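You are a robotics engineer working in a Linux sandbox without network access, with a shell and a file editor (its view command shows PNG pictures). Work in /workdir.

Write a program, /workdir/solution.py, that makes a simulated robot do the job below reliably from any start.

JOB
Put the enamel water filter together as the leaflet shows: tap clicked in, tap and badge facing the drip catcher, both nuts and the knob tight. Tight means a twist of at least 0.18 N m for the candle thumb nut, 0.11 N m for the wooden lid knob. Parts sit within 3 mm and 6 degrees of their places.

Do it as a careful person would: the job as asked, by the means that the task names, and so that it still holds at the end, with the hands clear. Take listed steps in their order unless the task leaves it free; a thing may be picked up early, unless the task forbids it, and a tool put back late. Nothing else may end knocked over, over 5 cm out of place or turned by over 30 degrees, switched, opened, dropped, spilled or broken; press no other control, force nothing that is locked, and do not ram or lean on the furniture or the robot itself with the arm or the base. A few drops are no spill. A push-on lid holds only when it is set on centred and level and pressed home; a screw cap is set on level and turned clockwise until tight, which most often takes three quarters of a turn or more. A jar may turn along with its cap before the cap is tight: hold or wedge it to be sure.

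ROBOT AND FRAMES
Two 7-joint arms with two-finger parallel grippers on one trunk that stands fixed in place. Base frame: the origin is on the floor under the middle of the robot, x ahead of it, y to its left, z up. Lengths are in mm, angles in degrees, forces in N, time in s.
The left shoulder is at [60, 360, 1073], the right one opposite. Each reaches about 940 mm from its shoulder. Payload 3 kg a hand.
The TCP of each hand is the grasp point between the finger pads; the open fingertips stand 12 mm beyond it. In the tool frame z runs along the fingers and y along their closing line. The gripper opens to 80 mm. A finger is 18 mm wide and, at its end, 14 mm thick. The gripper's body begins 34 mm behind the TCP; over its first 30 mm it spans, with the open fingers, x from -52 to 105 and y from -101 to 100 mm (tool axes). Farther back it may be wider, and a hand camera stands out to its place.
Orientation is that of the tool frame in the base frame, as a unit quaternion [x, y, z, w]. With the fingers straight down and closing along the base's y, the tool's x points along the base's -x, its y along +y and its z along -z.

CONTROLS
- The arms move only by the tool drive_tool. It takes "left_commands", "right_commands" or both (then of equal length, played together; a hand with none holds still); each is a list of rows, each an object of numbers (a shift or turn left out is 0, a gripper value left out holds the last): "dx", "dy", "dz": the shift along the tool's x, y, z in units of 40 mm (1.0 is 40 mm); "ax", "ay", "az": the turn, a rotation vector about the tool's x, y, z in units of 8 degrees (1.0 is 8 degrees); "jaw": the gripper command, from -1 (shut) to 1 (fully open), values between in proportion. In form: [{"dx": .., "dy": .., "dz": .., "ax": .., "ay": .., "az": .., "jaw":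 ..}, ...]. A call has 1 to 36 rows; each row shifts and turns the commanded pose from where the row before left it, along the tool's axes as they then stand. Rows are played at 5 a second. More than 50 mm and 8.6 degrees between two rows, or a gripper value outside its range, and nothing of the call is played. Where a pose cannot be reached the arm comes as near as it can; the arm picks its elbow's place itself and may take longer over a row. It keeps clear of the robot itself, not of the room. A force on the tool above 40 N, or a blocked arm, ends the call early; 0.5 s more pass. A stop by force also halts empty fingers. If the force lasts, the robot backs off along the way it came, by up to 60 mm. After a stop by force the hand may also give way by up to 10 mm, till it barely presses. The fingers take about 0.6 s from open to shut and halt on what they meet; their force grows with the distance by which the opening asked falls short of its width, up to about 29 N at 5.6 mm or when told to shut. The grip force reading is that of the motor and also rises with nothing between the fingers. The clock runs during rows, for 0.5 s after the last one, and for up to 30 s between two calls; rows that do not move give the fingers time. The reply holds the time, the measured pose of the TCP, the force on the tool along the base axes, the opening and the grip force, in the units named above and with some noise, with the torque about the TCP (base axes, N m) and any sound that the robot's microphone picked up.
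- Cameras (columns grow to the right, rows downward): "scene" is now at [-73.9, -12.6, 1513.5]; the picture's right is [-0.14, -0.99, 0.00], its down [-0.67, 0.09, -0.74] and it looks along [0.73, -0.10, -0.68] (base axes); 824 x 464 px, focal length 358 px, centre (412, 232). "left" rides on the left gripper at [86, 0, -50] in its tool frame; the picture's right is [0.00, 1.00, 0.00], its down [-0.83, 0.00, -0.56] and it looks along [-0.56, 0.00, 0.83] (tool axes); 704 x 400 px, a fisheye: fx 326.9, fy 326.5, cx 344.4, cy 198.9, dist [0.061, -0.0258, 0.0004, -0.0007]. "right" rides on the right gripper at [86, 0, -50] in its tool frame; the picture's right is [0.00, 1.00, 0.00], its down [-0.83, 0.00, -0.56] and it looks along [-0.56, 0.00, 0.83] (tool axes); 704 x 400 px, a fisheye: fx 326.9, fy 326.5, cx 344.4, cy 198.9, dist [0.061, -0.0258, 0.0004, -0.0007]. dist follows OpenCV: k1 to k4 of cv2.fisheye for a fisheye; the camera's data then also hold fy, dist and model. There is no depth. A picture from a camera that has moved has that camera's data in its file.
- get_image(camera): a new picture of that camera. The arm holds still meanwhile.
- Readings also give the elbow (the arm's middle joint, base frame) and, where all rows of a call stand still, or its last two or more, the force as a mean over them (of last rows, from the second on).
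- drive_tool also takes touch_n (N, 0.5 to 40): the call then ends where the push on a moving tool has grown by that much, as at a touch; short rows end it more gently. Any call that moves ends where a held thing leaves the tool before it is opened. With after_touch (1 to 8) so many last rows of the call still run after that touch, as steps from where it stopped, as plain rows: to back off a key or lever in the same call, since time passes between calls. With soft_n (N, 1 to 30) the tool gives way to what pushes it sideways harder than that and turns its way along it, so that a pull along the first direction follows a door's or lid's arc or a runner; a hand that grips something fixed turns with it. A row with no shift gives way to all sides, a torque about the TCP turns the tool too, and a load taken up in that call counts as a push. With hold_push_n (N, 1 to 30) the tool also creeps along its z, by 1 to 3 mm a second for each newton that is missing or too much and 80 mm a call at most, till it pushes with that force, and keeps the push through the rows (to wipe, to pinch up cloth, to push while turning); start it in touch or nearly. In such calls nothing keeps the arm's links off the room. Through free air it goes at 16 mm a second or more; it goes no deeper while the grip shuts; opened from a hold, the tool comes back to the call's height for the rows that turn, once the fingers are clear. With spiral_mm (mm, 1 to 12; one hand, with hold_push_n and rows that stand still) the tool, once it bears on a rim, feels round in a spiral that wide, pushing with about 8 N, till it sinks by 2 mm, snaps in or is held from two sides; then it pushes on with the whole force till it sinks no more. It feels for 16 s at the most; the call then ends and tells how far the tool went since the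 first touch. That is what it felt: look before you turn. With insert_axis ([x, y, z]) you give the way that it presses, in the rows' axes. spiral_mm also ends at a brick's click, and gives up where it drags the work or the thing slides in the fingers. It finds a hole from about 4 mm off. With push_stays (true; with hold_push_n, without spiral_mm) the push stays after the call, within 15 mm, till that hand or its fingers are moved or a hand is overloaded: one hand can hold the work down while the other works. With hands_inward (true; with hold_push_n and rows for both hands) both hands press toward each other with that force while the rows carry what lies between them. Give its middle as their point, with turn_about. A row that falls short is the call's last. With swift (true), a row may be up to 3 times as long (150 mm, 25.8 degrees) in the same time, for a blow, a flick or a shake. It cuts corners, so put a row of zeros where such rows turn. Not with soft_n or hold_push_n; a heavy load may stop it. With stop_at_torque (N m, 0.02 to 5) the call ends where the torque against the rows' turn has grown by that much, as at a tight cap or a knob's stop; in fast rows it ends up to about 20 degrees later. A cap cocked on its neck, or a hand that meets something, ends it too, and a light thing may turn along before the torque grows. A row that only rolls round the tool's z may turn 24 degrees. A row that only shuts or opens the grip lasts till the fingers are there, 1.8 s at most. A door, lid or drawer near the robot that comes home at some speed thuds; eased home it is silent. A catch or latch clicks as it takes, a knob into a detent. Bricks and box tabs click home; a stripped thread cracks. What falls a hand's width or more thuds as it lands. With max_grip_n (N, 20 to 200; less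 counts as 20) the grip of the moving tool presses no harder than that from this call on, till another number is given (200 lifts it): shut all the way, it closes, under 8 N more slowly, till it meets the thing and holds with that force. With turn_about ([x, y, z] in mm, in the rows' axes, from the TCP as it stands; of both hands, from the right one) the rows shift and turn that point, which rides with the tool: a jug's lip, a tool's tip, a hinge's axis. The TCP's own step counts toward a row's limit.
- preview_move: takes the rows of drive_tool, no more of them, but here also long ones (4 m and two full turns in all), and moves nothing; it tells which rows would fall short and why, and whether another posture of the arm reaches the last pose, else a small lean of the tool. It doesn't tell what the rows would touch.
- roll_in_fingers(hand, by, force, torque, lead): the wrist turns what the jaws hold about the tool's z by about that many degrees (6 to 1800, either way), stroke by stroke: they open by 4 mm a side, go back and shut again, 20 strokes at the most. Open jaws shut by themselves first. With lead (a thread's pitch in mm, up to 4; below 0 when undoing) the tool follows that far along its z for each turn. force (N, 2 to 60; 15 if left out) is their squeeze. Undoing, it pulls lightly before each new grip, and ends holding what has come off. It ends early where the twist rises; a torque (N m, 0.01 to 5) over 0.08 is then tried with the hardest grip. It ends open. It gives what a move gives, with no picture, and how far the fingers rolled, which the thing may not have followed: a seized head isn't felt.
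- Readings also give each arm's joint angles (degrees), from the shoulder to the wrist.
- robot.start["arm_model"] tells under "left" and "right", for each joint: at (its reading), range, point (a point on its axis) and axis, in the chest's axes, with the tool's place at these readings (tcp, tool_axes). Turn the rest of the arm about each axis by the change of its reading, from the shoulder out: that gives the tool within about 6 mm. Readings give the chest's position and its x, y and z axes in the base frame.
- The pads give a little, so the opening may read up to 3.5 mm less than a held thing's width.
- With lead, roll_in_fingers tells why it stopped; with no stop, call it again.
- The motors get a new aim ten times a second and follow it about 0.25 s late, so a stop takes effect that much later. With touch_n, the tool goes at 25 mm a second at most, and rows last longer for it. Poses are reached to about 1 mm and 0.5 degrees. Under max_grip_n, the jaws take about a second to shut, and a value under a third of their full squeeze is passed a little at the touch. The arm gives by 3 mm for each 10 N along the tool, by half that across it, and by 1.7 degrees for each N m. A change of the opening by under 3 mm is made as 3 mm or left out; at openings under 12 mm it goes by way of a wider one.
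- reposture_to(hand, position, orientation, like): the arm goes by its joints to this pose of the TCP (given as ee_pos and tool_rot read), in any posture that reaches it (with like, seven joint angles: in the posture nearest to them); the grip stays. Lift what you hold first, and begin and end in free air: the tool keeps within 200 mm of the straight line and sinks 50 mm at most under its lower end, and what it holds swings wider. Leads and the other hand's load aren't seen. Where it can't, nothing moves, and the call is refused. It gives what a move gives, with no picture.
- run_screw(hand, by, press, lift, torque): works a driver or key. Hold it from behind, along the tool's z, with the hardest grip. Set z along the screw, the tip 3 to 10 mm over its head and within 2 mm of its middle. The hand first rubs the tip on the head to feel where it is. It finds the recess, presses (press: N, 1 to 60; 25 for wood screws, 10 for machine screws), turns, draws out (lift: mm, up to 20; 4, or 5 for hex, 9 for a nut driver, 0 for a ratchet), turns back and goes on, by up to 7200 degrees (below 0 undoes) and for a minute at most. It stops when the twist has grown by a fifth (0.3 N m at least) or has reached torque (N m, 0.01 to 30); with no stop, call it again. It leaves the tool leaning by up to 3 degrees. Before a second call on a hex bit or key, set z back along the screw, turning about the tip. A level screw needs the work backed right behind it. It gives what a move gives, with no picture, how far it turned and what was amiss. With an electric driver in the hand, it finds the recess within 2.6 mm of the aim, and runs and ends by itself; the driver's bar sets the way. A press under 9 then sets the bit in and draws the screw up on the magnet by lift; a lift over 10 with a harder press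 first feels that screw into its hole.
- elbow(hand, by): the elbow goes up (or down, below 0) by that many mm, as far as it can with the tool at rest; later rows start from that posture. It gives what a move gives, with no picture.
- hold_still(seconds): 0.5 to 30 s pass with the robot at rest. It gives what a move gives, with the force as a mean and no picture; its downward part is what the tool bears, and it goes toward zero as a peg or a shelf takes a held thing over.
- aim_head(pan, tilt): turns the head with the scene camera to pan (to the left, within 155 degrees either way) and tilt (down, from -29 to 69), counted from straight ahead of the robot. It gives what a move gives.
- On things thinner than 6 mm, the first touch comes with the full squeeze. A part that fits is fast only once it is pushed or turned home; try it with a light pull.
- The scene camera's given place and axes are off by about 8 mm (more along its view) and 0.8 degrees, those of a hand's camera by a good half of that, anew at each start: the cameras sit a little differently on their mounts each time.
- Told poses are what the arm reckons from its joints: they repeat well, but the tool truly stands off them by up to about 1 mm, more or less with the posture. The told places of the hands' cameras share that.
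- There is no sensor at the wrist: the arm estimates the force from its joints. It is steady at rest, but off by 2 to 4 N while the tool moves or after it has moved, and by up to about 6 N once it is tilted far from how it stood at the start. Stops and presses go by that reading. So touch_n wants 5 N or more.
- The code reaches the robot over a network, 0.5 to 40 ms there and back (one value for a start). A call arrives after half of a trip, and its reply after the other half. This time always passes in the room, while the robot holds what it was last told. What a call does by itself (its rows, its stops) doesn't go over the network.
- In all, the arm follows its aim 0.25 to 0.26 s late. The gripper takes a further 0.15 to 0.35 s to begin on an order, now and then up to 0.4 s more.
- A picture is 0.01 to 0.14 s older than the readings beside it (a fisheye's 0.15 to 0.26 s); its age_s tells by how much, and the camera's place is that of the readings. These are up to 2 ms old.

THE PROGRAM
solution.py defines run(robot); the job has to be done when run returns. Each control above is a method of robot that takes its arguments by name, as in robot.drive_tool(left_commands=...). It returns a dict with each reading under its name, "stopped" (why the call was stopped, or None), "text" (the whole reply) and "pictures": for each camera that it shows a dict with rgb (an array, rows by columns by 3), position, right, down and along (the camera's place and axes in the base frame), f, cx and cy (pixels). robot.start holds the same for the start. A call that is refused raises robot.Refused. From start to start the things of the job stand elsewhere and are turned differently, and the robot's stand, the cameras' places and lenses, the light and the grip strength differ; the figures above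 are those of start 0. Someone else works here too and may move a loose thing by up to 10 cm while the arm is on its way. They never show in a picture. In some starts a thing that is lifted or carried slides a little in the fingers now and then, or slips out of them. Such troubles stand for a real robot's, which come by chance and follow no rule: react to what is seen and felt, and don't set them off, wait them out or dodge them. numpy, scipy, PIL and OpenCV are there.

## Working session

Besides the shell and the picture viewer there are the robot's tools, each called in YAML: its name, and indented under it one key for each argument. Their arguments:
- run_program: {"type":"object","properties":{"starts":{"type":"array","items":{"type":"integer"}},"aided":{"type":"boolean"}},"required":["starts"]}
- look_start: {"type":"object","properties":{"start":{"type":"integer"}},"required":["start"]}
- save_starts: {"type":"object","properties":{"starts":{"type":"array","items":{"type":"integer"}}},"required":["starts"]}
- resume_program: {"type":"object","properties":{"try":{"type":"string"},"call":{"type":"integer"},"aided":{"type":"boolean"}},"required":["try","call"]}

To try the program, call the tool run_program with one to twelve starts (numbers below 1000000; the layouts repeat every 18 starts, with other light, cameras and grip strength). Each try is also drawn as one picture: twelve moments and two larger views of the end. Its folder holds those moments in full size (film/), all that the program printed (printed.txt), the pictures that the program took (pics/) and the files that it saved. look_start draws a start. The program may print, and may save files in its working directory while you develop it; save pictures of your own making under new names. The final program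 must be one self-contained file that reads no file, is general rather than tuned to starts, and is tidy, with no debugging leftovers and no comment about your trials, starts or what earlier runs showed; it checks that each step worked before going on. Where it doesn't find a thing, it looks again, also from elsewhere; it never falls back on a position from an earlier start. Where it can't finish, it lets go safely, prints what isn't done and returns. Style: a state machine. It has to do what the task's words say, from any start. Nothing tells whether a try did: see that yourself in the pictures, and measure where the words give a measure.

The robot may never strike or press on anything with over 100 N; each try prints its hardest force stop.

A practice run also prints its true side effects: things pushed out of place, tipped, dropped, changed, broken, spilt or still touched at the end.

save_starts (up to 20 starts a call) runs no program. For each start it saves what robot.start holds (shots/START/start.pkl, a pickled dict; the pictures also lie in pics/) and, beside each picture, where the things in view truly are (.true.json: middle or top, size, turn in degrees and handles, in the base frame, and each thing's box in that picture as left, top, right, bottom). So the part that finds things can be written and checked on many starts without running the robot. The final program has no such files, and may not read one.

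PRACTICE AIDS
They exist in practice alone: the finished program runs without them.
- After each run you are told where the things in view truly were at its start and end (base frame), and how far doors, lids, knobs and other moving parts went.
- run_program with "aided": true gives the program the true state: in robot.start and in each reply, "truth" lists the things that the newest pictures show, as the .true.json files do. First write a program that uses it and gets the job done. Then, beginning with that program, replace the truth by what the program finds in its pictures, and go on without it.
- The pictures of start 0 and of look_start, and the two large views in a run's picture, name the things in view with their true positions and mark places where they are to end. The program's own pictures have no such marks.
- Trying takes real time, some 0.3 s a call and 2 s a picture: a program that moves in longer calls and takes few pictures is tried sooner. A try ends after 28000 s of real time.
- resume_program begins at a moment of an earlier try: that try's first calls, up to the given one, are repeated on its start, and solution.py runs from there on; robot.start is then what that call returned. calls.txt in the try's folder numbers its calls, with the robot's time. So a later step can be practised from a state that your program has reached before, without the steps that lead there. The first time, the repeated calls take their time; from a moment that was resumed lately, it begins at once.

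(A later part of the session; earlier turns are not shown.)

```bash
cd /workdir && cat src/h_job.py
```

```text
# ---------------------------------------------------------------- the job

# A thread ends at top in its base's frame and takes its part travel mm above the part's place.
# The fingers hold the part at grip over its foot. It counts as tight after two twists (N m) above firm
# or one above sure; both lie above the twist that is asked for by more than the reading's noise.
Thread = collections.namedtuple("Thread", "top travel grip firm sure")
THREADS = {NUT: Thread(84.0, 7.4, 18.5, 0.22, 0.29), KNOB: Thread(51.0, 3.7, 19.0, 0.17, 0.23)}
PITCH, LONG_STROKE, SHORT_STROKE, LAST_STROKE = 1.25, 280.0, 13.0, 9.0
# A tap that slides in the fingers sinks (mm) and lets its stem droop (degrees) in about this proportion.
SAG = np.array([0, 0, -2.2, 0, 3.5, 0])
# The drip catcher, tipped about its near edge.
TIPPED = Pose([-25, 0, 0], turn(Y, -8)) @ Pose([25, 0, 0])


class Job(Worker):
    """The state machine: each state does a piece of its step, checks it and gives the next state."""

    def __init__(self, robot):
        super().__init__(robot)
        self.troubles = (Setback, robot.Refused)
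        self.target, self.tight, self.turned = None, set(), collections.Counter()

    def run(self):
        state, visits, setbacks = self.take_stock, collections.Counter(), collections.Counter()
        while state:
            name = state.__name__
            visits[name] += 1
            try:
                state = state()
            except self.troubles as trouble:
                print(f"{name}: {trouble}")
                setbacks[name] += 1
                state = self.recover
            if setbacks[name] > 5 or visits[name] > 30:
                state = self.give_up()

    def take_stock(self):
        """Finds the loose parts. One that is hidden now but was seen before is sought from close by in its turn."""
        for shift in ([0, 0, 0], [-40, -70, 30], [30, 60, -20]):
            if not self.scene.take_stock(self.survey(shift)):
                break
        unseen = [part.kind.name for part in self.scene.parts if not part.pose]
        if unseen:
            raise Setback("cannot find the " + ", ".join(unseen))
        if self.scene.tank.placed:
            self.measure_filter()
        return self.stand_up

    def stand_up(self):
        """Takes a fallen candle with the hand leaning along it and swings it upright.

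        One that is awkward to take is first laid down where that can be done.
        """
        candle = next((each for each in self.scene.candles if each.kind is FALLEN_CANDLE), None)
        if not candle:
            return self.place_stand
        stand = self.scene.stand.pose

        def choose(start=None):
            goals = [(cost, pose @ LAID.inverse()) for cost, pose in self.planner.spots(candle, stand, self.arms)]
            return self.planner.transfer(candle, goals, TABLE + 70, start=start)

        plan = self.fetch(candle, choose)
        if plan:
            plan.arm.hold = plan.arm.first_hold = plan.arm.hold @ LAID
            candle.kind, candle.source = CANDLE, plan.goal @ LAID
            self.put_on_table(plan.arm, candle.source)
        elif not self.relay(candle, stand, choose):
            raise Setback("no hand can take the fallen candle")
        return self.stand_up

    def place_stand(self):
        """Draws the stand, by the inside of its frame, to where both hands reach over it."""
        stand, catcher = self.scene.stand, self.scene.catcher
        there = self.target and stand.pose.distance_to(self.target) < 12
        if catcher.placed or (there and self.planner.can_take(catcher)):
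            return self.place_catcher
        target = self.target = self.planner.stand_target()
        if stand.pose.distance_to(target) < 6:
            return self.place_catcher
        blocking = self.planner.in_way(target)
        if blocking:
            if not any(self.relay(part, target) for part in blocking if part.kind not in (TAP, REST)):
                self.planner.immovable.update(blocking)
                raise Setback("there is no room for the stand")
            return self.place_stand
        plan = self.planner.transfer(stand, [(0, target)], TABLE + HOVER)
        if not plan:
            raise Setback("no hand reaches the stand")
        if self.reach_for(stand, plan):
            arm = plan.arm
            arm.jaws(80)
            if not 60 < arm.opening < 74:
                raise Setback("the fingers are not in the stand's frame")
            drawn = arm.move(target @ plan.grip, speed=SLOW)
            stand.pose = Pose.level(at_height((arm.pose @ plan.grip.inverse()).p, TABLE), target.yaw)
            arm.jaws(STAND.gape)
            arm.way_out = arm.aim.shifted(Z * 90)
            if not drawn:
                raise Setback("the stand has caught on something")
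            self.back_off(arm)
            self.locate(stand, arm)
        return self.place_stand

    def confirm(self, part, view, within=3.0):
        """Checks in a picture that a part sits in its place; if not, it counts as loose again."""
        scene = self.scene
        if part.base is scene.stand:
            scene.follow(scene.stand, [view])
        found = scene.sight_on_base(part, [view])
        if not found.good:
            part.set(part.pose, False)
            raise Setback(f"the {part.kind.name} does not show in its place")
        off = found.pose.p - part.goal.p
        sits = bool(flat(off) < within and abs(off[2]) < 3.5 and found.pose.tilt < ASKEW)
        part.set(Pose.level(found.pose.p - Z * off[2], found.pose.yaw) if sits else found.pose, sits)
        return sits

    def put(self, arm, part, place, near):
        """Aligns the load from near mm above its place and lowers it there."""
        for nudge in (0 * Z, *heading(np.array([180, 0, 270, 90, 45, 225, 135, 315])) * 1.6):
            target = self.align(arm, part.base, place, near).shifted(nudge)
            arm.settle(target.shifted(Z * near))
            if self.lower(arm, target, 5 if place.p[2] < part.place.p[2] + 7.5 else 0) < 3.5:
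                return
            self.go(arm, target.shifted(Z * near), speed=CREEP)
        raise Setback(f"the {part.kind.name} does not go down into its place")

    def set_on(self, part, places, hover, near, grips=None):
        """Carries a part over its base, sets it down in one of the places and lets go of it.

        The check that follows also tells about a part that has left the fingers early.
        """
        arm, place = self.bring(part, places, hover, grips)
        with contextlib.suppress(Slip):
            self.put(arm, part, place, near - place.p[2])
        self.let_go(arm, part, part.goal @ Pose.level(0 * Z, place.yaw), True)
        arm.way_out = arm.aim.shifted(Z * max(hover - place.p[2], 45))
        self.back_off(arm)

    def place_catcher(self):
        """Sets the catcher into the frame, near edge first, which keeps the hand off the seat."""
        catcher = self.scene.catcher
        if catcher.placed:
            return self.place_tank
        places = [(0, catcher.place @ TIPPED @ Pose.level(0 * Z, yaw)) for yaw in (0, 180)]
        self.set_on(catcher, places, 50, 34)
        self.confirm(catcher, self.view_filter(self.scene.stand, 130, 70))
        return self.place_catcher

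    def facing(self, pot):
        """By how many degrees the pot's mark is turned away from the catcher."""
        return wrap(pot.pose.yaw - self.scene.stand.pose.yaw)

    def place_pot(self, pot, wanted, within):
        """Sets a pot on its base or turns it there; tells whether it already sat as wanted."""
        if pot.placed and abs(self.facing(pot) - wanted) < 2.5:
            return True
        base = pot.base
        aim = self.scene.stand.pose.yaw + wanted - base.pose.yaw
        places = [(0 if miss == 0 else 8 + abs(miss) / 30, pot.place @ Pose.level(0 * Z, aim + miss))
                  for miss in (0, 30, -30, 60, -60, 90, -90, 135, -135, 180)]
        hover = base.kind.height + 14
        sighted = [grip for grip in pot.kind.grips if grip(CAMERA_ON_TOOL)[2] > POT_HEIGHT]
        self.set_on(pot, places, hover, hover - 3, sighted)
        views = [self.view_filter(pot, yaw=yaw * self.busy.sign) for yaw in (-25, 15)]
        if self.confirm(pot, views[-1], within) and not self.scene.find_yaw(pot, views):
            print(f"the mark of the {pot.kind.name} is not on the near side")
        return False

    def place_tank(self):
        if self.scene.tap.placed or self.place_pot(self.scene.tank, 1.0, 2.5):
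            return self.fit_tap
        return self.place_tank

    def hold_tank(self, helper, arm, pose):
        """Takes the tank by its far rim, clear of the other arm at that pose."""
        tank, theirs = self.scene.tank, arm.body(pose, arm.opening)

        def apart(grip):
            ours = helper.body(tank.pose @ grip, TANK.gape)
            gaps = np.linalg.norm(ours[:, None, :3] - theirs[:, :3], axis=-1) - ours[:, 3:] - theirs[:, 3]
            return gaps.min() > 25

        grips = [grip for grip in TANK.grips if 10 < helper.sign * azimuth(grip.p) < 50 and apart(grip)]
        plan = self.planner.transfer(tank, [(0, tank.pose)], tank.pose.p[2], grips, [helper])
        if not plan or not self.reach_for(tank, plan):
            raise Setback("the second hand cannot hold the tank")
        helper.jaws(0)
        if not helper.grips(TANK):
            raise Setback("the fingers did not close on the tank")

    def aim_tap(self, arm):
        """Looks at the socket past the held tap; gives the tool's pose with the tap in it."""
        scene = self.scene
        tank, screens = scene.tank.pose, scene.screens(scene.tank)
        for shift in ([-5, 50, 45], [-5, -50, 45], [-20, 30, 20]):
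            self.go(arm, arm.way_out, arm.way_out.shifted(np.multiply(shift, [1, arm.sign, 1])), speed=SLOW)
            view = self.look(arm)
            socket = max((fit(TANK.mark, tank.shifted(Y * y), [view], (0.5, 2, 2, 0, 0, 0), (10, 5, 3, 2), screens)
                          for y in (0, -5, 5)), key=lambda found: found.merit)
            if socket.hits >= 15 and socket.support > 0.45:
                return socket.pose @ scene.tap.place @ arm.hold.inverse()
        raise Setback("the tap's socket is not where it was seen last")

    def push_home(self, arm, target, along):
        """Pushes in small steps till the tap snaps in, then eases off; tells whether it has.

        A touch far short of the target is one on the socket's face, and is not pushed on.
        """
        arm.settle(target.shifted(-along * 22))
        arm.rest()
        free, arm.sounds = arm.force @ along, ""
        arm.move(target.shifted(along * 4), speed=FEEL, touch_n=8)
        for _ in range(20):
            force = free - arm.force @ along
            if "snap" in arm.sounds or force > (26 if (target.p - arm.pose.p) @ along < 9 else 10):
                break
            arm.move(arm.aim.shifted(along * 1.2), speed=FEEL)
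        for _ in range(20):
            if free - arm.force @ along < 5:
                break
            arm.move(arm.aim.shifted(-along * 1.0), speed=FEEL)
        return "snap" in arm.sounds

    def fit_tap(self):
        scene = self.scene
        tap, tank = scene.tap, scene.tank
        if tap.placed:
            return self.place_chamber
        arm, _ = self.bring(tap, [(0, tap.place.shifted(-X * 36))], 0)
        helper, along = self.other(arm), tank.pose.R[:, 0]
        self.hold_tank(helper, arm, tap.goal @ arm.hold.inverse())
        for sag, aside in ((0, 0), (1, 0), (2, 0), (3, 0), (-0.7, 0), (0, 3), (0, -3)):
            arm.hold = arm.first_hold.nudged(sag * SAG, arm.first_hold @ Pose(TAP.grips[0].p))
            target = self.aim_tap(arm).shifted(Y * aside)
            self.go(arm, target.shifted(-along * 36), speed=SLOW)
            if self.push_home(arm, target, along):
                break
        else:
            raise Setback("the tap does not click in")
        self.let_go(arm, tap, tap.goal, True)
        arm.way_out = arm.aim @ Pose(-Z * 70)
        self.back_off(arm)
        helper.jaws(TANK.gape)
        self.back_off(helper)
        if "pop" in arm.sounds:
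            raise Setback("the tap has come out again")
        view = self.view_filter(tank, arm=arm)
        self.confirm(tank, view, 4)
        if view.share(WOOD, tap.pose([[x, 0, 44] for x in range(-14, 5)])) > 0.5:
            tap.set(Pose.level(at_height(tap.pose.p, TABLE)), False)
            raise Setback("the tap does not show in its socket")
        return self.place_tank

    def place_chamber(self):
        if self.scene.seals[0].placed or self.place_pot(self.scene.chamber, 1.5, 3.5):
            return self.place_seals
        return self.place_chamber

    def thread_on(self, part, heights):
        """Lets a part down a rod of the chamber to one of these heights; gives a view of the result."""
        places = [((z - heights[0]) / 4, pose) for z in heights for pose in spins(Pose(at_height(part.place.p, z)))]
        self.set_on(part, places, POT_HEIGHT + 12, ROD_TOP + 7)
        return self.view_filter(part.base, 20, 60)

    def place_seals(self):
        for seal in pair_off(self.scene.seals):
            if not seal.placed:
                view = self.thread_on(seal, (83, 91))
                if view.share(RED, seal.pose(10 * heading(np.arange(0, 360, 10)) + Z * SEAL.height)) < 0.45:
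                    seal.set(seal.pose, False)
                    raise Setback("the candle seal is not round its rod")
        return self.place_candles

    def place_candles(self):
        for candle in pair_off(self.scene.candles):
            if not candle.placed and not self.confirm(candle, self.thread_on(candle, (24, 32)), 4):
                raise Setback("the filter candle is not down on its seal")
        return self.fit_nuts

    def engage(self, arm, part, place):
        """Brings a nut or knob down to where its thread takes."""
        near = THREADS[part.kind].top + 7 - place.p[2]
        for _ in range(3):
            target = self.align(arm, part.base, place, near)
            arm.settle(target.shifted(Z * near))
            self.lower(arm, target, 3)
            for search in ({}, {"spiral_mm": 2}, {"spiral_mm": 4}):
                arm.press([{}] * 5, 8, **search)
                self.check_hold(arm, self.look(arm))
                if part.pose.p[2] < part.base.pose(place.p)[2] + 3:
                    return
            self.go(arm, target.shifted(Z * near), speed=CREEP)
        raise Setback(f"the {part.kind.name} does not find its thread")

    def stroke(self, arm, part, degrees, push):
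        """Turns a part clockwise, pushing down so that what lies below does not turn along.

        Gives the twist that it held against at the end, which is what goes when the fingers open.
        """
        kind, thread = part.kind, THREADS[part.kind]
        rise = max(thread.travel - PITCH * self.turned[part] / 360, 0)
        point = at_height(part.pose.p, part.goal.p[2] + rise + thread.grip)
        roll = arm.roll(arm.pose)
        if roll - degrees < -LONG_STROKE / 2:
            roll = max(degrees - LONG_STROKE / 2, 100)
        grip = hand(point, arm.mid_yaw(point) + roll)
        self.go(arm, grip)
        arm.settle(grip)
        arm.jaws(0)
        if not arm.grips(kind):
            part.set(part.pose, self.turned[part] > 0)
            raise Setback(f"the fingers did not close on the {kind.name}")
        count = int(max(degrees / 20, 4))
        rows = [{}] * 4 + [{"az": degrees / count / 8}] * count + [{}] * 4
        arm.press(rows, push, **({"stop_at_torque": 0.4} if degrees > SHORT_STROKE else {}))
        self.turned[part] += roll - arm.roll(arm.pose)
        held = arm.torque[2]
        arm.jaws(kind.width + 10)
        twist = held - arm.torque[2]
        arm.move(arm.pose)
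        return twist

    def screw_down(self, arm, part):
        """Runs a part down its thread in long strokes, then tightens it in short ones.

        The twist comes and goes as the fingers slip over the ribs, so every high reading counts.
        Once the part bears, the push eases, which leaves the fingers more friction for the twist.
        """
        thread = THREADS[part.kind]
        run = (thread.travel - 0.3) / PITCH * 360
        for _ in range(12):
            free = run - self.turned[part]
            if free < 2 * SHORT_STROKE or self.stroke(arm, part, min(free, LONG_STROKE), 6) > thread.firm:
                break
        twist = bearing = proof = 0
        for _ in range(70):
            degrees = LAST_STROKE if twist > 0.12 else SHORT_STROKE
            twist = self.stroke(arm, part, degrees, float(np.clip(17 - bearing, 6, 13)))
            bearing += twist > 0.12 or bearing > 1
            proof += int(twist > thread.firm) + int(twist > thread.sure)
            if proof >= 2:
                return
        raise Setback(f"the {part.kind.name} does not get tight")

    def screw_on(self, part, hover):
        """Carries a nut or knob over its thread, at hover mm above its base's origin, and screws it tight."""
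        kind, arm = part.kind, self.busy
        if part.placed:
            arm = min(self.arms, key=lambda each: each.strain(hand(part.pose.p, each.mid_yaw(part.pose.p))))
            arm.jaws(kind.width + 10)
            self.travel(arm, hand(part.pose.p + Z * 55, arm.mid_yaw(part.pose.p)))
            self.locate(part.base, arm)
            arm.way_out = arm.aim
        else:
            places = [(0, pose) for pose in spins(part.place.shifted(Z * THREADS[kind].travel))]
            arm, place = self.bring(part, places, hover, [grip for grip in kind.grips if grip.R[2, 2] < -0.999])
            with contextlib.suppress(Slip):
                self.engage(arm, part, place)
            self.let_go(arm, part, Pose(at_height(part.pose.p, part.goal.p[2])), True)
            arm.move(arm.pose)
        self.screw_down(arm, part)
        arm.way_out = arm.aim.shifted(Z * 45)
        self.back_off(arm)
        self.tight.add(part)

    def fit_nuts(self):
        for nut in pair_off(self.scene.nuts):
            if nut not in self.tight:
                self.measure_filter()
                self.screw_on(nut, CANDLE.height + 34)
        return self.square_up

    def turn_back(self, pot, handle):
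        """Turns a pot in its seat, by its own rim or by the tap, till it is centred and faces the catcher."""
        off, axis = at_height(self.scene.tank.goal.p - pot.pose.p, 0), Pose(pot.pose.p)
        step = np.r_[off, -self.facing(pot) * Z]
        plan = self.planner.transfer(handle, [(0, handle.pose.nudged(step, axis))], handle.pose.p[2] + HOVER)
        if not plan:
            raise Setback(f"no hand can turn the {pot.kind.name}")
        if self.reach_for(handle, plan):
            arm = plan.arm
            arm.jaws(0)
            if arm.grips(handle.kind):
                way = [arm.aim.nudged(share * step, axis) for share in (0, 0.25, 0.5, 0.75, 1)]
                self.go(arm, *[pose.shifted(Z * 1.5 * (handle is pot)) for pose in way], way[-1], speed=CREEP)
                arm.settle(way[-1])
                pot.pose = pot.pose.nudged(step, axis)
            arm.jaws(handle.kind.gape)
            arm.way_out = arm.aim.shifted(Z * HOVER)
            self.back_off(arm)

    def square_up(self):
        """Checks by the tap and the badge that no pot has turned along, and turns back one that has."""
        scene = self.scene
        tank, chamber = scene.tank, scene.chamber
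        for tries_left in (4, 3, 2, 1, 0):
            if not self.measure_filter():
                raise Setback("the tap and the badge do not show")
            askew = abs(self.facing(chamber)) > 2.5 or (flat(chamber.pose.p - tank.goal.p) > 2.2 and tries_left > 2)
            if tries_left and abs(self.facing(tank)) > 3.2:
                self.turn_back(tank, scene.tap)
            elif tries_left and askew and not scene.lid.placed:
                self.turn_back(chamber, chamber)
            else:
                return self.finish if scene.knob in self.tight else self.place_lid

    def place_lid(self):
        lid = self.scene.lid
        if lid.placed:
            return self.fit_knob
        self.set_on(lid, [(0, pose) for pose in spins(lid.place)], POT_HEIGHT + 14, POT_HEIGHT + 11)
        self.confirm(lid, self.view_filter(lid, 60, 35), 3.5)
        return self.place_lid

    def fit_knob(self):
        self.screw_on(self.scene.knob, LID.height + 10)
        return self.square_up

    def finish(self):
        for arm in self.arms:
            self.park(arm)
        askew = [pot.kind.name for pot in (self.scene.tank, self.scene.chamber) if abs(self.facing(pot)) > 6]
        print(f"Not done: the {askew[0]} is askew." if askew else "The water filter is put together.")

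    def clear_hands(self):
        """Gets both hands out of the work and puts down what they hold."""
        for arm in sorted(self.arms, key=lambda arm: not arm.load):
            if arm.way_out:
                if not arm.load:
                    arm.jaws(STAND.gape if arm.opening > 60 else arm.opening + 20)
                arm.aim = arm.pose
                self.back_off(arm)
        for arm in self.arms:
            if arm.load:
                self.discard(arm)

    def recover(self):
        self.clear_hands()
        return self.take_stock

    def give_up(self):
        with contextlib.suppress(*self.troubles):
            self.clear_hands()
        for arm in self.arms:
            with contextlib.suppress(*self.troubles):
                if arm.load:
                    self.leave(arm)
                self.park(arm)
        screwed = (NUT, KNOB)
        left = [part.kind.name for part in self.scene.parts
                if part.base and not (part in self.tight if part.kind in screwed else part.placed)]
        print("Not done: " + ", ".join(left))


def run(robot):
    Job(robot).run()
```

```bash
cd /workdir && cat src/a_geom.py src/c_parts.py
```

```text
"""Puts the enamel water filter together, in the order of its leaflet.

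The hand cameras find the parts by colour and measure them by their edges. Job is the state
machine; after a setback it frees the hands, surveys the table again and goes on from there.
Lengths are in mm and angles in degrees, in the base frame unless said otherwise.
"""
import collections
import contextlib
import functools
import itertools

import cv2
import numpy as np
from scipy import ndimage
from scipy.spatial.transform import Rotation

X, Y, Z = np.eye(3)
TABLE = 730.0


class Setback(Exception):
    """A step did not work out; its text says what was seen or felt."""


class Slip(Setback):
    """The fingers have lost what they held."""


# ---------------------------------------------------------------- geometry

def unit(v):
    v = np.asarray(v, float)
    return v / np.maximum(np.linalg.norm(v, axis=-1, keepdims=True), 1e-12)


def dot(a, b):
    return np.sum(a * b, axis=-1)


def turn(axis, degrees=1.0):
    return Rotation.from_rotvec(np.asarray(axis, float) * degrees, degrees=True).as_matrix()


def wrap(degrees):
    return (degrees + 180.0) % 360.0 - 180.0


def heading(degrees):
    a = np.radians(degrees)
    return np.stack([np.cos(a), np.sin(a), np.zeros_like(a)], axis=-1)


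def azimuth(v):
    return np.degrees(np.arctan2(v[1], v[0]))


def flat(v):
    """Length of v's horizontal part."""
    return float(np.hypot(v[0], v[1]))


def at_height(p, z):
    return np.array([p[0], p[1], z], float)


class Pose:
    """A rigid frame: place p and rotation R."""

    def __init__(self, p, R=None):
        self.p = np.array(p, float)
        self.R = np.eye(3) if R is None else np.array(R, float)

    @classmethod
    def level(cls, p, yaw=0.0):
        return cls(p, turn(Z, yaw))

    def __matmul__(self, other):
        return Pose(self(other.p), self.R @ other.R)

    def __call__(self, points):
        return np.asarray(points, float) @ self.R.T + self.p

    def inverse(self):
        return Pose(-self.R.T @ self.p, self.R.T)

    def shifted(self, shift):
        return Pose(self.p + shift, self.R)

    def nudged(self, step, frame=None):
        """Shifted by step[:3] and turned by step[3:] in a frame (by default a level one at p)."""
        frame = frame or Pose(self.p)
        return frame @ Pose(step[:3], turn(step[3:])) @ frame.inverse() @ self

    def distance_to(self, other):
        return float(np.linalg.norm(self.p - other.p))

    def angle_to(self, other):
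        return np.degrees(Rotation.from_matrix(self.R.T @ other.R).magnitude())

    @property
    def yaw(self):
        return azimuth(self.R[:, 0])

    @property
    def tilt(self):
        return np.degrees(np.arccos(np.clip(self.R[2, 2], -1, 1)))



# ---------------------------------------------------------------- the parts

DOWN = np.diag([-1.0, 1.0, -1.0])
RIM_RADIUS, POT_HEIGHT, ROD_OFFSET, ROD_TOP = 83.6, 120.0, 39.0, 108.0
SEAT, FRAME = np.array([42.8, 0, 66.0]), np.array([-102.7, 0, 14.0])
STEM_HEIGHT, SOCKET_MOUTH = 34.2, 104.4
POT_WALL = (0 * Z, 83.0, 116.0)
HUNG = (1, 1, 3, 3, 2, 1)
LAID = Pose([-36, 0, 21], turn(Y, 90))


def hand(p, yaw, lean=(0, 0, 0)):
    """A tool pose with the fingers down, then swung by |lean| degrees toward lean.

    At yaw 0 the fingers close along the base's y and the camera looks along its x.
    """
    return Pose(p, turn(np.cross(lean, Z)) @ turn(Z, yaw) @ DOWN)


def hand_angles(pose):
    """The yaw and lean of hand() for a tool pose."""
    fingers = pose.R[:, 2]
    lean = unit(at_height(fingers, 0)) * np.degrees(np.arctan2(flat(fingers), -fingers[2]))
    return azimuth((turn(np.cross(Z, lean)) @ pose.R @ DOWN)[:, 0]), lean


def pinch(p, yaw, lean=0.0):
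    """A tool pose whose fingers close along a level line."""
    return hand(p, yaw, lean * heading(yaw))


def outside(*excess):
    """Signed distance to a solid, from the excess over each of its bounds."""
    excess = np.stack(excess)
    return np.linalg.norm(np.maximum(excess, 0), axis=0) + np.minimum(excess.max(0), 0)


class Drum:
    """An upright cylinder or tube."""

    def __init__(self, radius, low, high, bore=-1e3, x=0.0, y=0.0):
        self.radius, self.low, self.high, self.bore, self.centre = radius, low, high, bore, [x, y, 0]

    def distance(self, points):
        r, z = np.linalg.norm((points - self.centre)[:, :2], axis=1), points[:, 2]
        return outside(np.maximum(r - self.radius, self.bore - r), np.maximum(self.low - z, z - self.high))

    def cloud(self):
        ring = heading(np.linspace(0, 360, 8 + int(self.radius / 4), endpoint=False)) * self.radius
        heights = np.linspace(self.low, self.high, 2 + int((self.high - self.low) / 40))
        core = Z * heights.mean() + X * max(self.bore + self.radius, 0) / 2
        return np.vstack([ring + Z * z for z in heights] + [core]) + self.centre


class Block:
    def __init__(self, low, high):
        self.low, self.high = np.array(low, float), np.array(high, float)

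    def distance(self, points):
        return outside(*np.maximum(self.low - points, points - self.high).T)

    def cloud(self):
        spans = [np.linspace(a, b, 2 + int((b - a) / 30)) for a, b in zip(self.low, self.high)]
        return np.array([*itertools.product(*spans), (self.low + self.high) / 2])


def annulus(inner, outer, centre=0.0):
    return lambda x, y: (np.hypot(x - centre, y) >= inner) & (np.hypot(x - centre, y) <= outer)


def oblong(half_x, half_y, hole=(0, 0), centre=0.0):
    return lambda x, y: ((np.abs(x - centre) <= half_x) & (np.abs(y) <= half_y)
                         & ((np.abs(x - centre) >= hole[0]) | (np.abs(y) >= hole[1])))


class Kind:
    """What all parts of one kind share. Its frame has the origin under the part's middle.

    patches (colour, height, weight, region) tell how it looks from afar, at each of yaws; shape
    holds its edges and solids its bulk. grips are tool poses on it and width is what the jaws read
    there. mark holds the edges that tell its yaw on the stand, held those that show from a grip, and seat
    those by which the next part is aimed. play is how far it may slide and swing in the fingers.
    """

    def __init__(self, name, shape, solids, patches=(), yaws=(0,), grips=(), width=0.0,
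                 mark=None, held=None, seat=None, play=(0.6, 0.3, 3, 1, 1, 0.3)):
        self.name, self.shape, self.solids, self.patches = name, shape, solids, patches
        self.yaws, self.grips, self.width = yaws, grips, width
        self.mark, self.held, self.seat, self.play = mark, held or shape, seat or shape, play
        self.cloud = np.vstack([solid.cloud() for solid in solids])
        self.radius, self.height = np.linalg.norm(self.cloud[:, :2], axis=1).max(), self.cloud[:, 2].max()
        self.round = len(yaws) == 1
        self.spread = SLIDE if self.round else SLIDE_TURN
        self.gape = min(width + 26, 70)

    def distance(self, pose, points):
        local = pose.inverse()(points)
        return np.min([solid.distance(local) for solid in self.solids], 0)


def round_grips(height, leans):
    return [pinch(Z * max(height, 13.5 + abs(lean) / 12), yaw, lean)
            for yaw in range(0, 360, 15) for lean in leans]


def puck_kind(name, radius, height, hole, colour, width, grip_height):
    """A small round part. Held, it may stand out against its own colour, so any edge counts then."""
    def outline(channel, count):
        shape = Shape((0 * Z, radius - 1.5, height - 1))
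        shape.rim(radius, height, 1, channel, 1.3).rim(radius, 0, -1, channel, 1.3)
        return shape.ring(hole, height, -1, channel, count=count) if hole else shape

    patches = [(colour, height, 1, annulus(hole + 2, radius - 2)), (colour, height / 2, -1, annulus(25, 31))]
    return Kind(name, outline(colour, 12), [Drum(radius, 0, height)], patches, width=width, held=outline(ANY, 20),
                play=(0.4, 0.3, 3, 0, 0, 0), grips=round_grips(grip_height, (0, 20, -20, -35, -50)))


def candle_kind():
    shape = Shape((0 * Z, 21, 69)).rim(22.75, 72, 1, BLUE, 1).rim(22.75, 66, -1, BLUE, 1).rim(22.75, 0, -1, BLUE, 1)
    seat = Shape(*shape.cups).rim(22.75, 72, 1, BLUE, 1, 96).rod(Z * 73, Z * 83, 3.9, ANY, step=1)
    patches = [(BLUE, 72, 1, annulus(12, 21)), (BLUE, 69, -1, annulus(29, 35))]
    return Kind("filter candle", shape.ring(4.75, 72, -1, BLUE, count=12), [Drum(22.75, 0, 72)], patches,
                grips=round_grips(68, (0, 20, -20, 35, -35, -50)), width=42.7, seat=seat)


def fallen_candle_kind():
    """A candle that lies on its side, with its upper end toward x."""
    out = heading(np.arange(0, 360, 10))
    edges = Shape().rim(22.75, 72, 1, BLUE, 1).rim(22.75, 0, -1, BLUE, 1).rod(Z * 9, Z * 63, 21.7, LIGHT)
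    edges.loop(out * 22.5 + Z * 66, out, BLUE).loop(out[::-1] * 22.5 + Z * 6, out[::-1], BLUE)
    patches = [(BLUE, 32, 1.5, oblong(39, 18, (28, 30))), (BLUE, 32, -1.5, oblong(20, 20))]
    grips = [pinch([x, 0, 21], yaw, lean) for x in (22, -22) for yaw in (0, 180) for lean in (0, 30, -40, -48, -56)]
    return Kind("fallen candle", Shape().join(edges, LAID), [Block([-36, -22, 0], [36, 22, 43])], patches,
                range(0, 180, 10), grips, 42.7)


def pot_kind(name, foot, mark, extras, tips=Shape()):
    wall = (Z * (foot + 1), 84.3, 114 - foot)
    shape = Shape(wall).ring(83.65, 118.15, 1, DARK, 1.87, 60).ring(83.65, 118.15, -1, DARK, 1.87, 60)
    held = Shape(POT_WALL).join(shape).rod(Z * 20, Z * 85, 84.7, TEAL, step=8).rim(84.5, foot, -1, TEAL, count=150)
    patches = [(DARK, 118, 1.3, annulus(81.5, 85.8)), (DARK, 118, -1, annulus(66, 76))]
    grips = [pinch(heading(side) * RIM_RADIUS + Z * height, side + way, lean)
             for side in range(0, 360, 15) for way in (90, -90)
             for lean, height in ((0, 100), (15, 102), (-15, 102), (30, 109), (-30, 109))]
    solids = [Drum(85.5, 0, POT_HEIGHT, 80), Drum(50, 0, 14)] + extras
    return Kind(name, shape, solids, patches, grips=grips, width=3.8, mark=mark, held=held.join(tips),
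                seat=Shape(wall).join(shape).join(tips), play=HUNG)


def tank_kind():
    socket = Shape().ring(12.9, SOCKET_MOUTH, 1, ANY, count=24).ring(8.8, SOCKET_MOUTH, -1, ANY, count=24)
    socket.rod(Z * 89, Z * 103, 12.9, ANY, step=2)
    mark = Shape(POT_WALL).join(socket, Pose(Z * STEM_HEIGHT, turn(Y, -90)))
    return pot_kind("tank", 1.8, mark, [Block([-SOCKET_MOUTH, -13, 21], [-85, 13, 47])])


def badge_shape():
    around = np.radians(np.arange(0, 360, 9))
    out = heading(180 + 15.8 * np.cos(around))
    return Shape(POT_WALL).loop(out * 85.4 + np.outer(67.7 + 11.3 * np.sin(around), Z), out, PALE)


def chamber_kind():
    rods = Shape()
    for y in (ROD_OFFSET, -ROD_OFFSET):
        rods.rod([0, y, 60], [0, y, ROD_TOP - 1], 3.9, ANY, step=4)
    solids = [Drum(4, 0, ROD_TOP, y=y) for y in (ROD_OFFSET, -ROD_OFFSET)]
    return pot_kind("top chamber", 11, badge_shape().join(rods), solids, rods)


def lid_kind():
    shape = Shape((Z * 9, 84, 3)).ring(85.2, 10, 1, TEAL, count=90)
    patches = [(TEAL, 14, 1.1, annulus(30, 80)), (TEAL, 10, -1, annulus(95, 105))]
    solids = [Drum(87, 0, 14), Drum(55, 0, 23), Drum(12, 0, 39), Drum(4, 0, 51)]
    return Kind("lid", shape, solids, patches, width=23.5, play=HUNG,
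                grips=round_grips(40, (0, 10, 20, -10, -20, -30, -45)))


def stand_kind():
    shape = Shape((at_height(SEAT, 55), 95, 16))
    shape.box([-142.5, -100.3, 0], [142.5, 100.3, 14.5], WOOD, 5, step=8, skip=[(0, 1)])
    seat = Shape().rim(97.2, 73.8, 1, WOOD, 1.4, 64).ring(90.5, 73.8, -1, LIGHT, count=48)
    shape.join(seat, Pose(at_height(SEAT, 0)))
    solids = [Block([-142.5, -100, 0], [142.5, 100, 14]), Drum(97.3, 54, 74, 87, x=SEAT[0]),
              Drum(88, 14, 66, x=SEAT[0])]
    for side in (1, -1):
        y, (front, back) = side * 46.8, FRAME[0] + np.array([-26.5, 26.5])
        shape.mark([front, y, 20.5], [back, y, 20.5], Z, -side * Y, LIGHT, step=6)
        for x, inward in ((front, X), (back, -X)):
            shape.mark([x, y, 20.5], [x, side * 15, 20.5], Z, inward, LIGHT, step=6)
    patches = [(WOOD, 14, 0.5, oblong(138, 96)), (WOOD, 72, 0.6, annulus(0, 93, SEAT[0])),
               (WOOD, 7, -1.2, oblong(82, 124, (66, 108), -85))]
    grips = [pinch([-114, 0, 27.5], yaw) for yaw in (0, 180)]
    return Kind("stand", shape, solids, patches, range(-40, 41, 8), grips, 26)


def catcher_kind():
    shape = Shape(*[(Y * y + Z, 23, 20) for y in (-21, 0, 21)])
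    shape.box([-24.8, -44.8, 0], [24.8, 44.8, 21.8], DARK, 2.8)
    corners = np.array([[21, 41, 22], [-21, 41, 22], [-21, -41, 22], [21, -41, 22]])
    for a, b, outward in zip(corners, np.roll(corners, -1, 0), (Y, -X, -Y, X)):
        shape.mark(a, b, Z, outward, LIGHT, step=5)
    patches = [(DARK, 11, 1.2, oblong(28, 48)), (DARK, 11, -1.2, oblong(46, 66, (37, 57)))]
    grips = [pinch([0, y, 25], yaw, lean) for y in (30, 0, -30) for yaw in (90, -90) for lean in (0, 20, -20, -35)]
    return Kind("drip catcher", shape, [Block([-25, -45, 0], [25, 45, 22])], patches, range(0, 180, 15),
                grips=grips, width=49.2)


def tap_kind():
    """The tap's origin lies where the table is under it as it lies on its rest, stem along x."""
    stem = Shape().rod(Z * 13, Z * 26, 6.8, ANY, step=2).rim(6.8, 27.7, 1, ANY, 2, count=16)
    shape = Shape(([-20.5, 0, 45], 5.5, 29), ([-19.5, 0, 26], 9.5, 17), ([0, 0, 26], 9.5, 17))
    shape.box([-30, -11.3, 25], [11.3, 11.3, 44.4], ANY, 1.5, step=3, skip=[(2, 0)])
    shape.mark([-30, -8, 28], [-30, 8, 28], -X, -Z, ANY, step=2)
    shape.box([-24.5, -5.7, 49], [-16.4, 5.7, 75.1], DARK, 3.2, step=1.5, skip=[(2, 0)])
    shape.join(stem, Pose(Z * STEM_HEIGHT, turn(Y, 90)))
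    flanks = Shape()
    for side in (1, -1):
        flanks.mark([-29, side * 11.3, 43], [-2, side * 11.3, 43], Z, side * Y, OFF_WOOD, step=1)
    patches = [(WOOD, 10, 1.0, oblong(24, 22, centre=-9)), (WOOD, 10, -1, annulus(50, 58, -9)),
               (DARK, 66, 0.5, annulus(0, 5, -20.5))]
    solids = [Block([-30, -12, 9], [11, 12, 45]), Block([-25, -6, 45], [-16, 6, 75]),
              Block([11, -7, 27], [28, 7, 41])]
    return Kind("tap", shape, solids, patches, range(0, 360, 15), width=23.8, mark=flanks,
                grips=[pinch([-13, 0, 43.5], 0, lean) for lean in (20, 25, 30)])


def open_pads():
    """The edges of the black finger pads, in the frame of a fully open hand."""
    shape = Shape()
    for side in (np.array([1, 1, 1]), np.array([1, -1, 1])):
        for a, b, face, outward in (([8.7, 49.5, -4.1], [8.7, 49.4, 7.9], X, Y),
                                    ([-7.3, 48.55, -5.65], [6.7, 48.55, -5.65], -Z, Y),
                                    ([8.7, 42, 9.45], [8.7, 48, 9.45], X, Z),
                                    ([-9.3, 42, -5.5], [-9.3, 47, -5.5], -Z, -X)):
            shape.mark(side * a, side * b, face, side * outward, DARK, step=2)
    return shape


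PADS, BADGE = open_pads(), badge_shape()
STAND, CATCHER, TANK, TAP = stand_kind(), catcher_kind(), tank_kind(), tap_kind()
CHAMBER, CANDLE, FALLEN_CANDLE, LID = chamber_kind(), candle_kind(), fallen_candle_kind(), lid_kind()
SEAL = puck_kind("candle seal", 16, 10, 4.5, RED, 28.6, 13.5)
NUT = puck_kind("thumb nut", 15, 14, 4.15, BLUE, 28.7, 16)
KNOB = puck_kind("lid knob", 15.8, 22, 0, WOOD, 31, 17)
POTS = (TANK, CHAMBER)
MARK_SPOTS = {TANK: [[-x, y, STEM_HEIGHT + 12] for x in range(90, 103, 3) for y in (-6, 0, 6)],
              CHAMBER: [[-85, y, z] for y in range(-10, 11, 5) for z in (63, 68, 73)]}
REST = Kind("tap rest", Shape(), [Block([-33, -22, 0], [15, 22, 24])])


class Part:
    """One part: where it is, where it last stood on the table, and its place on the part that takes it.

    Once it is placed, it follows that part.
    """

    def __init__(self, kind, base=None, place=None):
        self.kind, self.base, self.place = kind, base, place
        self.placed, self._pose, self.source = False, None, None

    @property
    def pose(self):
        return self.base.pose @ self._pose if self.placed else self._pose

    @pose.setter
    def pose(self, pose):
        self._pose = self.base.pose.inverse() @ pose if self.placed else pose

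    def set(self, pose, placed):
        self.placed = placed
        self.pose = pose

    def land(self):
        """Takes it that the part has come straight down: into its place if it was over that."""
        floor = self.goal.p[2] if flat(self.goal.p - self.pose.p) < 15 else TABLE
        self.set(Pose.level(at_height(self.pose.p, floor), self.pose.yaw), False)

    def stands_on(self, other):
        return self.placed and (self.base is other or self.base.stands_on(other))

    @property
    def on_table(self):
        return self.pose.p[2] < TABLE + 3

    @property
    def goal(self):
        return self.base.pose @ self.place

    def distance(self, points):
        return self.kind.distance(self.pose, points)

    def gap(self, kind, pose):
        """The least distance to a part of that kind at that pose."""
        apart = flat(pose.p - self.pose.p) - kind.radius - self.kind.radius
        if apart > 80:
            return apart
        return min(self.distance(pose(kind.cloud)).min(), kind.distance(pose, self.pose(self.kind.cloud)).min())


def pair_off(twins):
    """Two parts of a kind, left place first. If both lie loose, the left one gets that place."""
    left, right = twins
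    if all(part.on_table for part in twins) and left.pose.p[1] < right.pose.p[1]:
        left.pose, right.pose = right.pose, left.pose
    return twins
```

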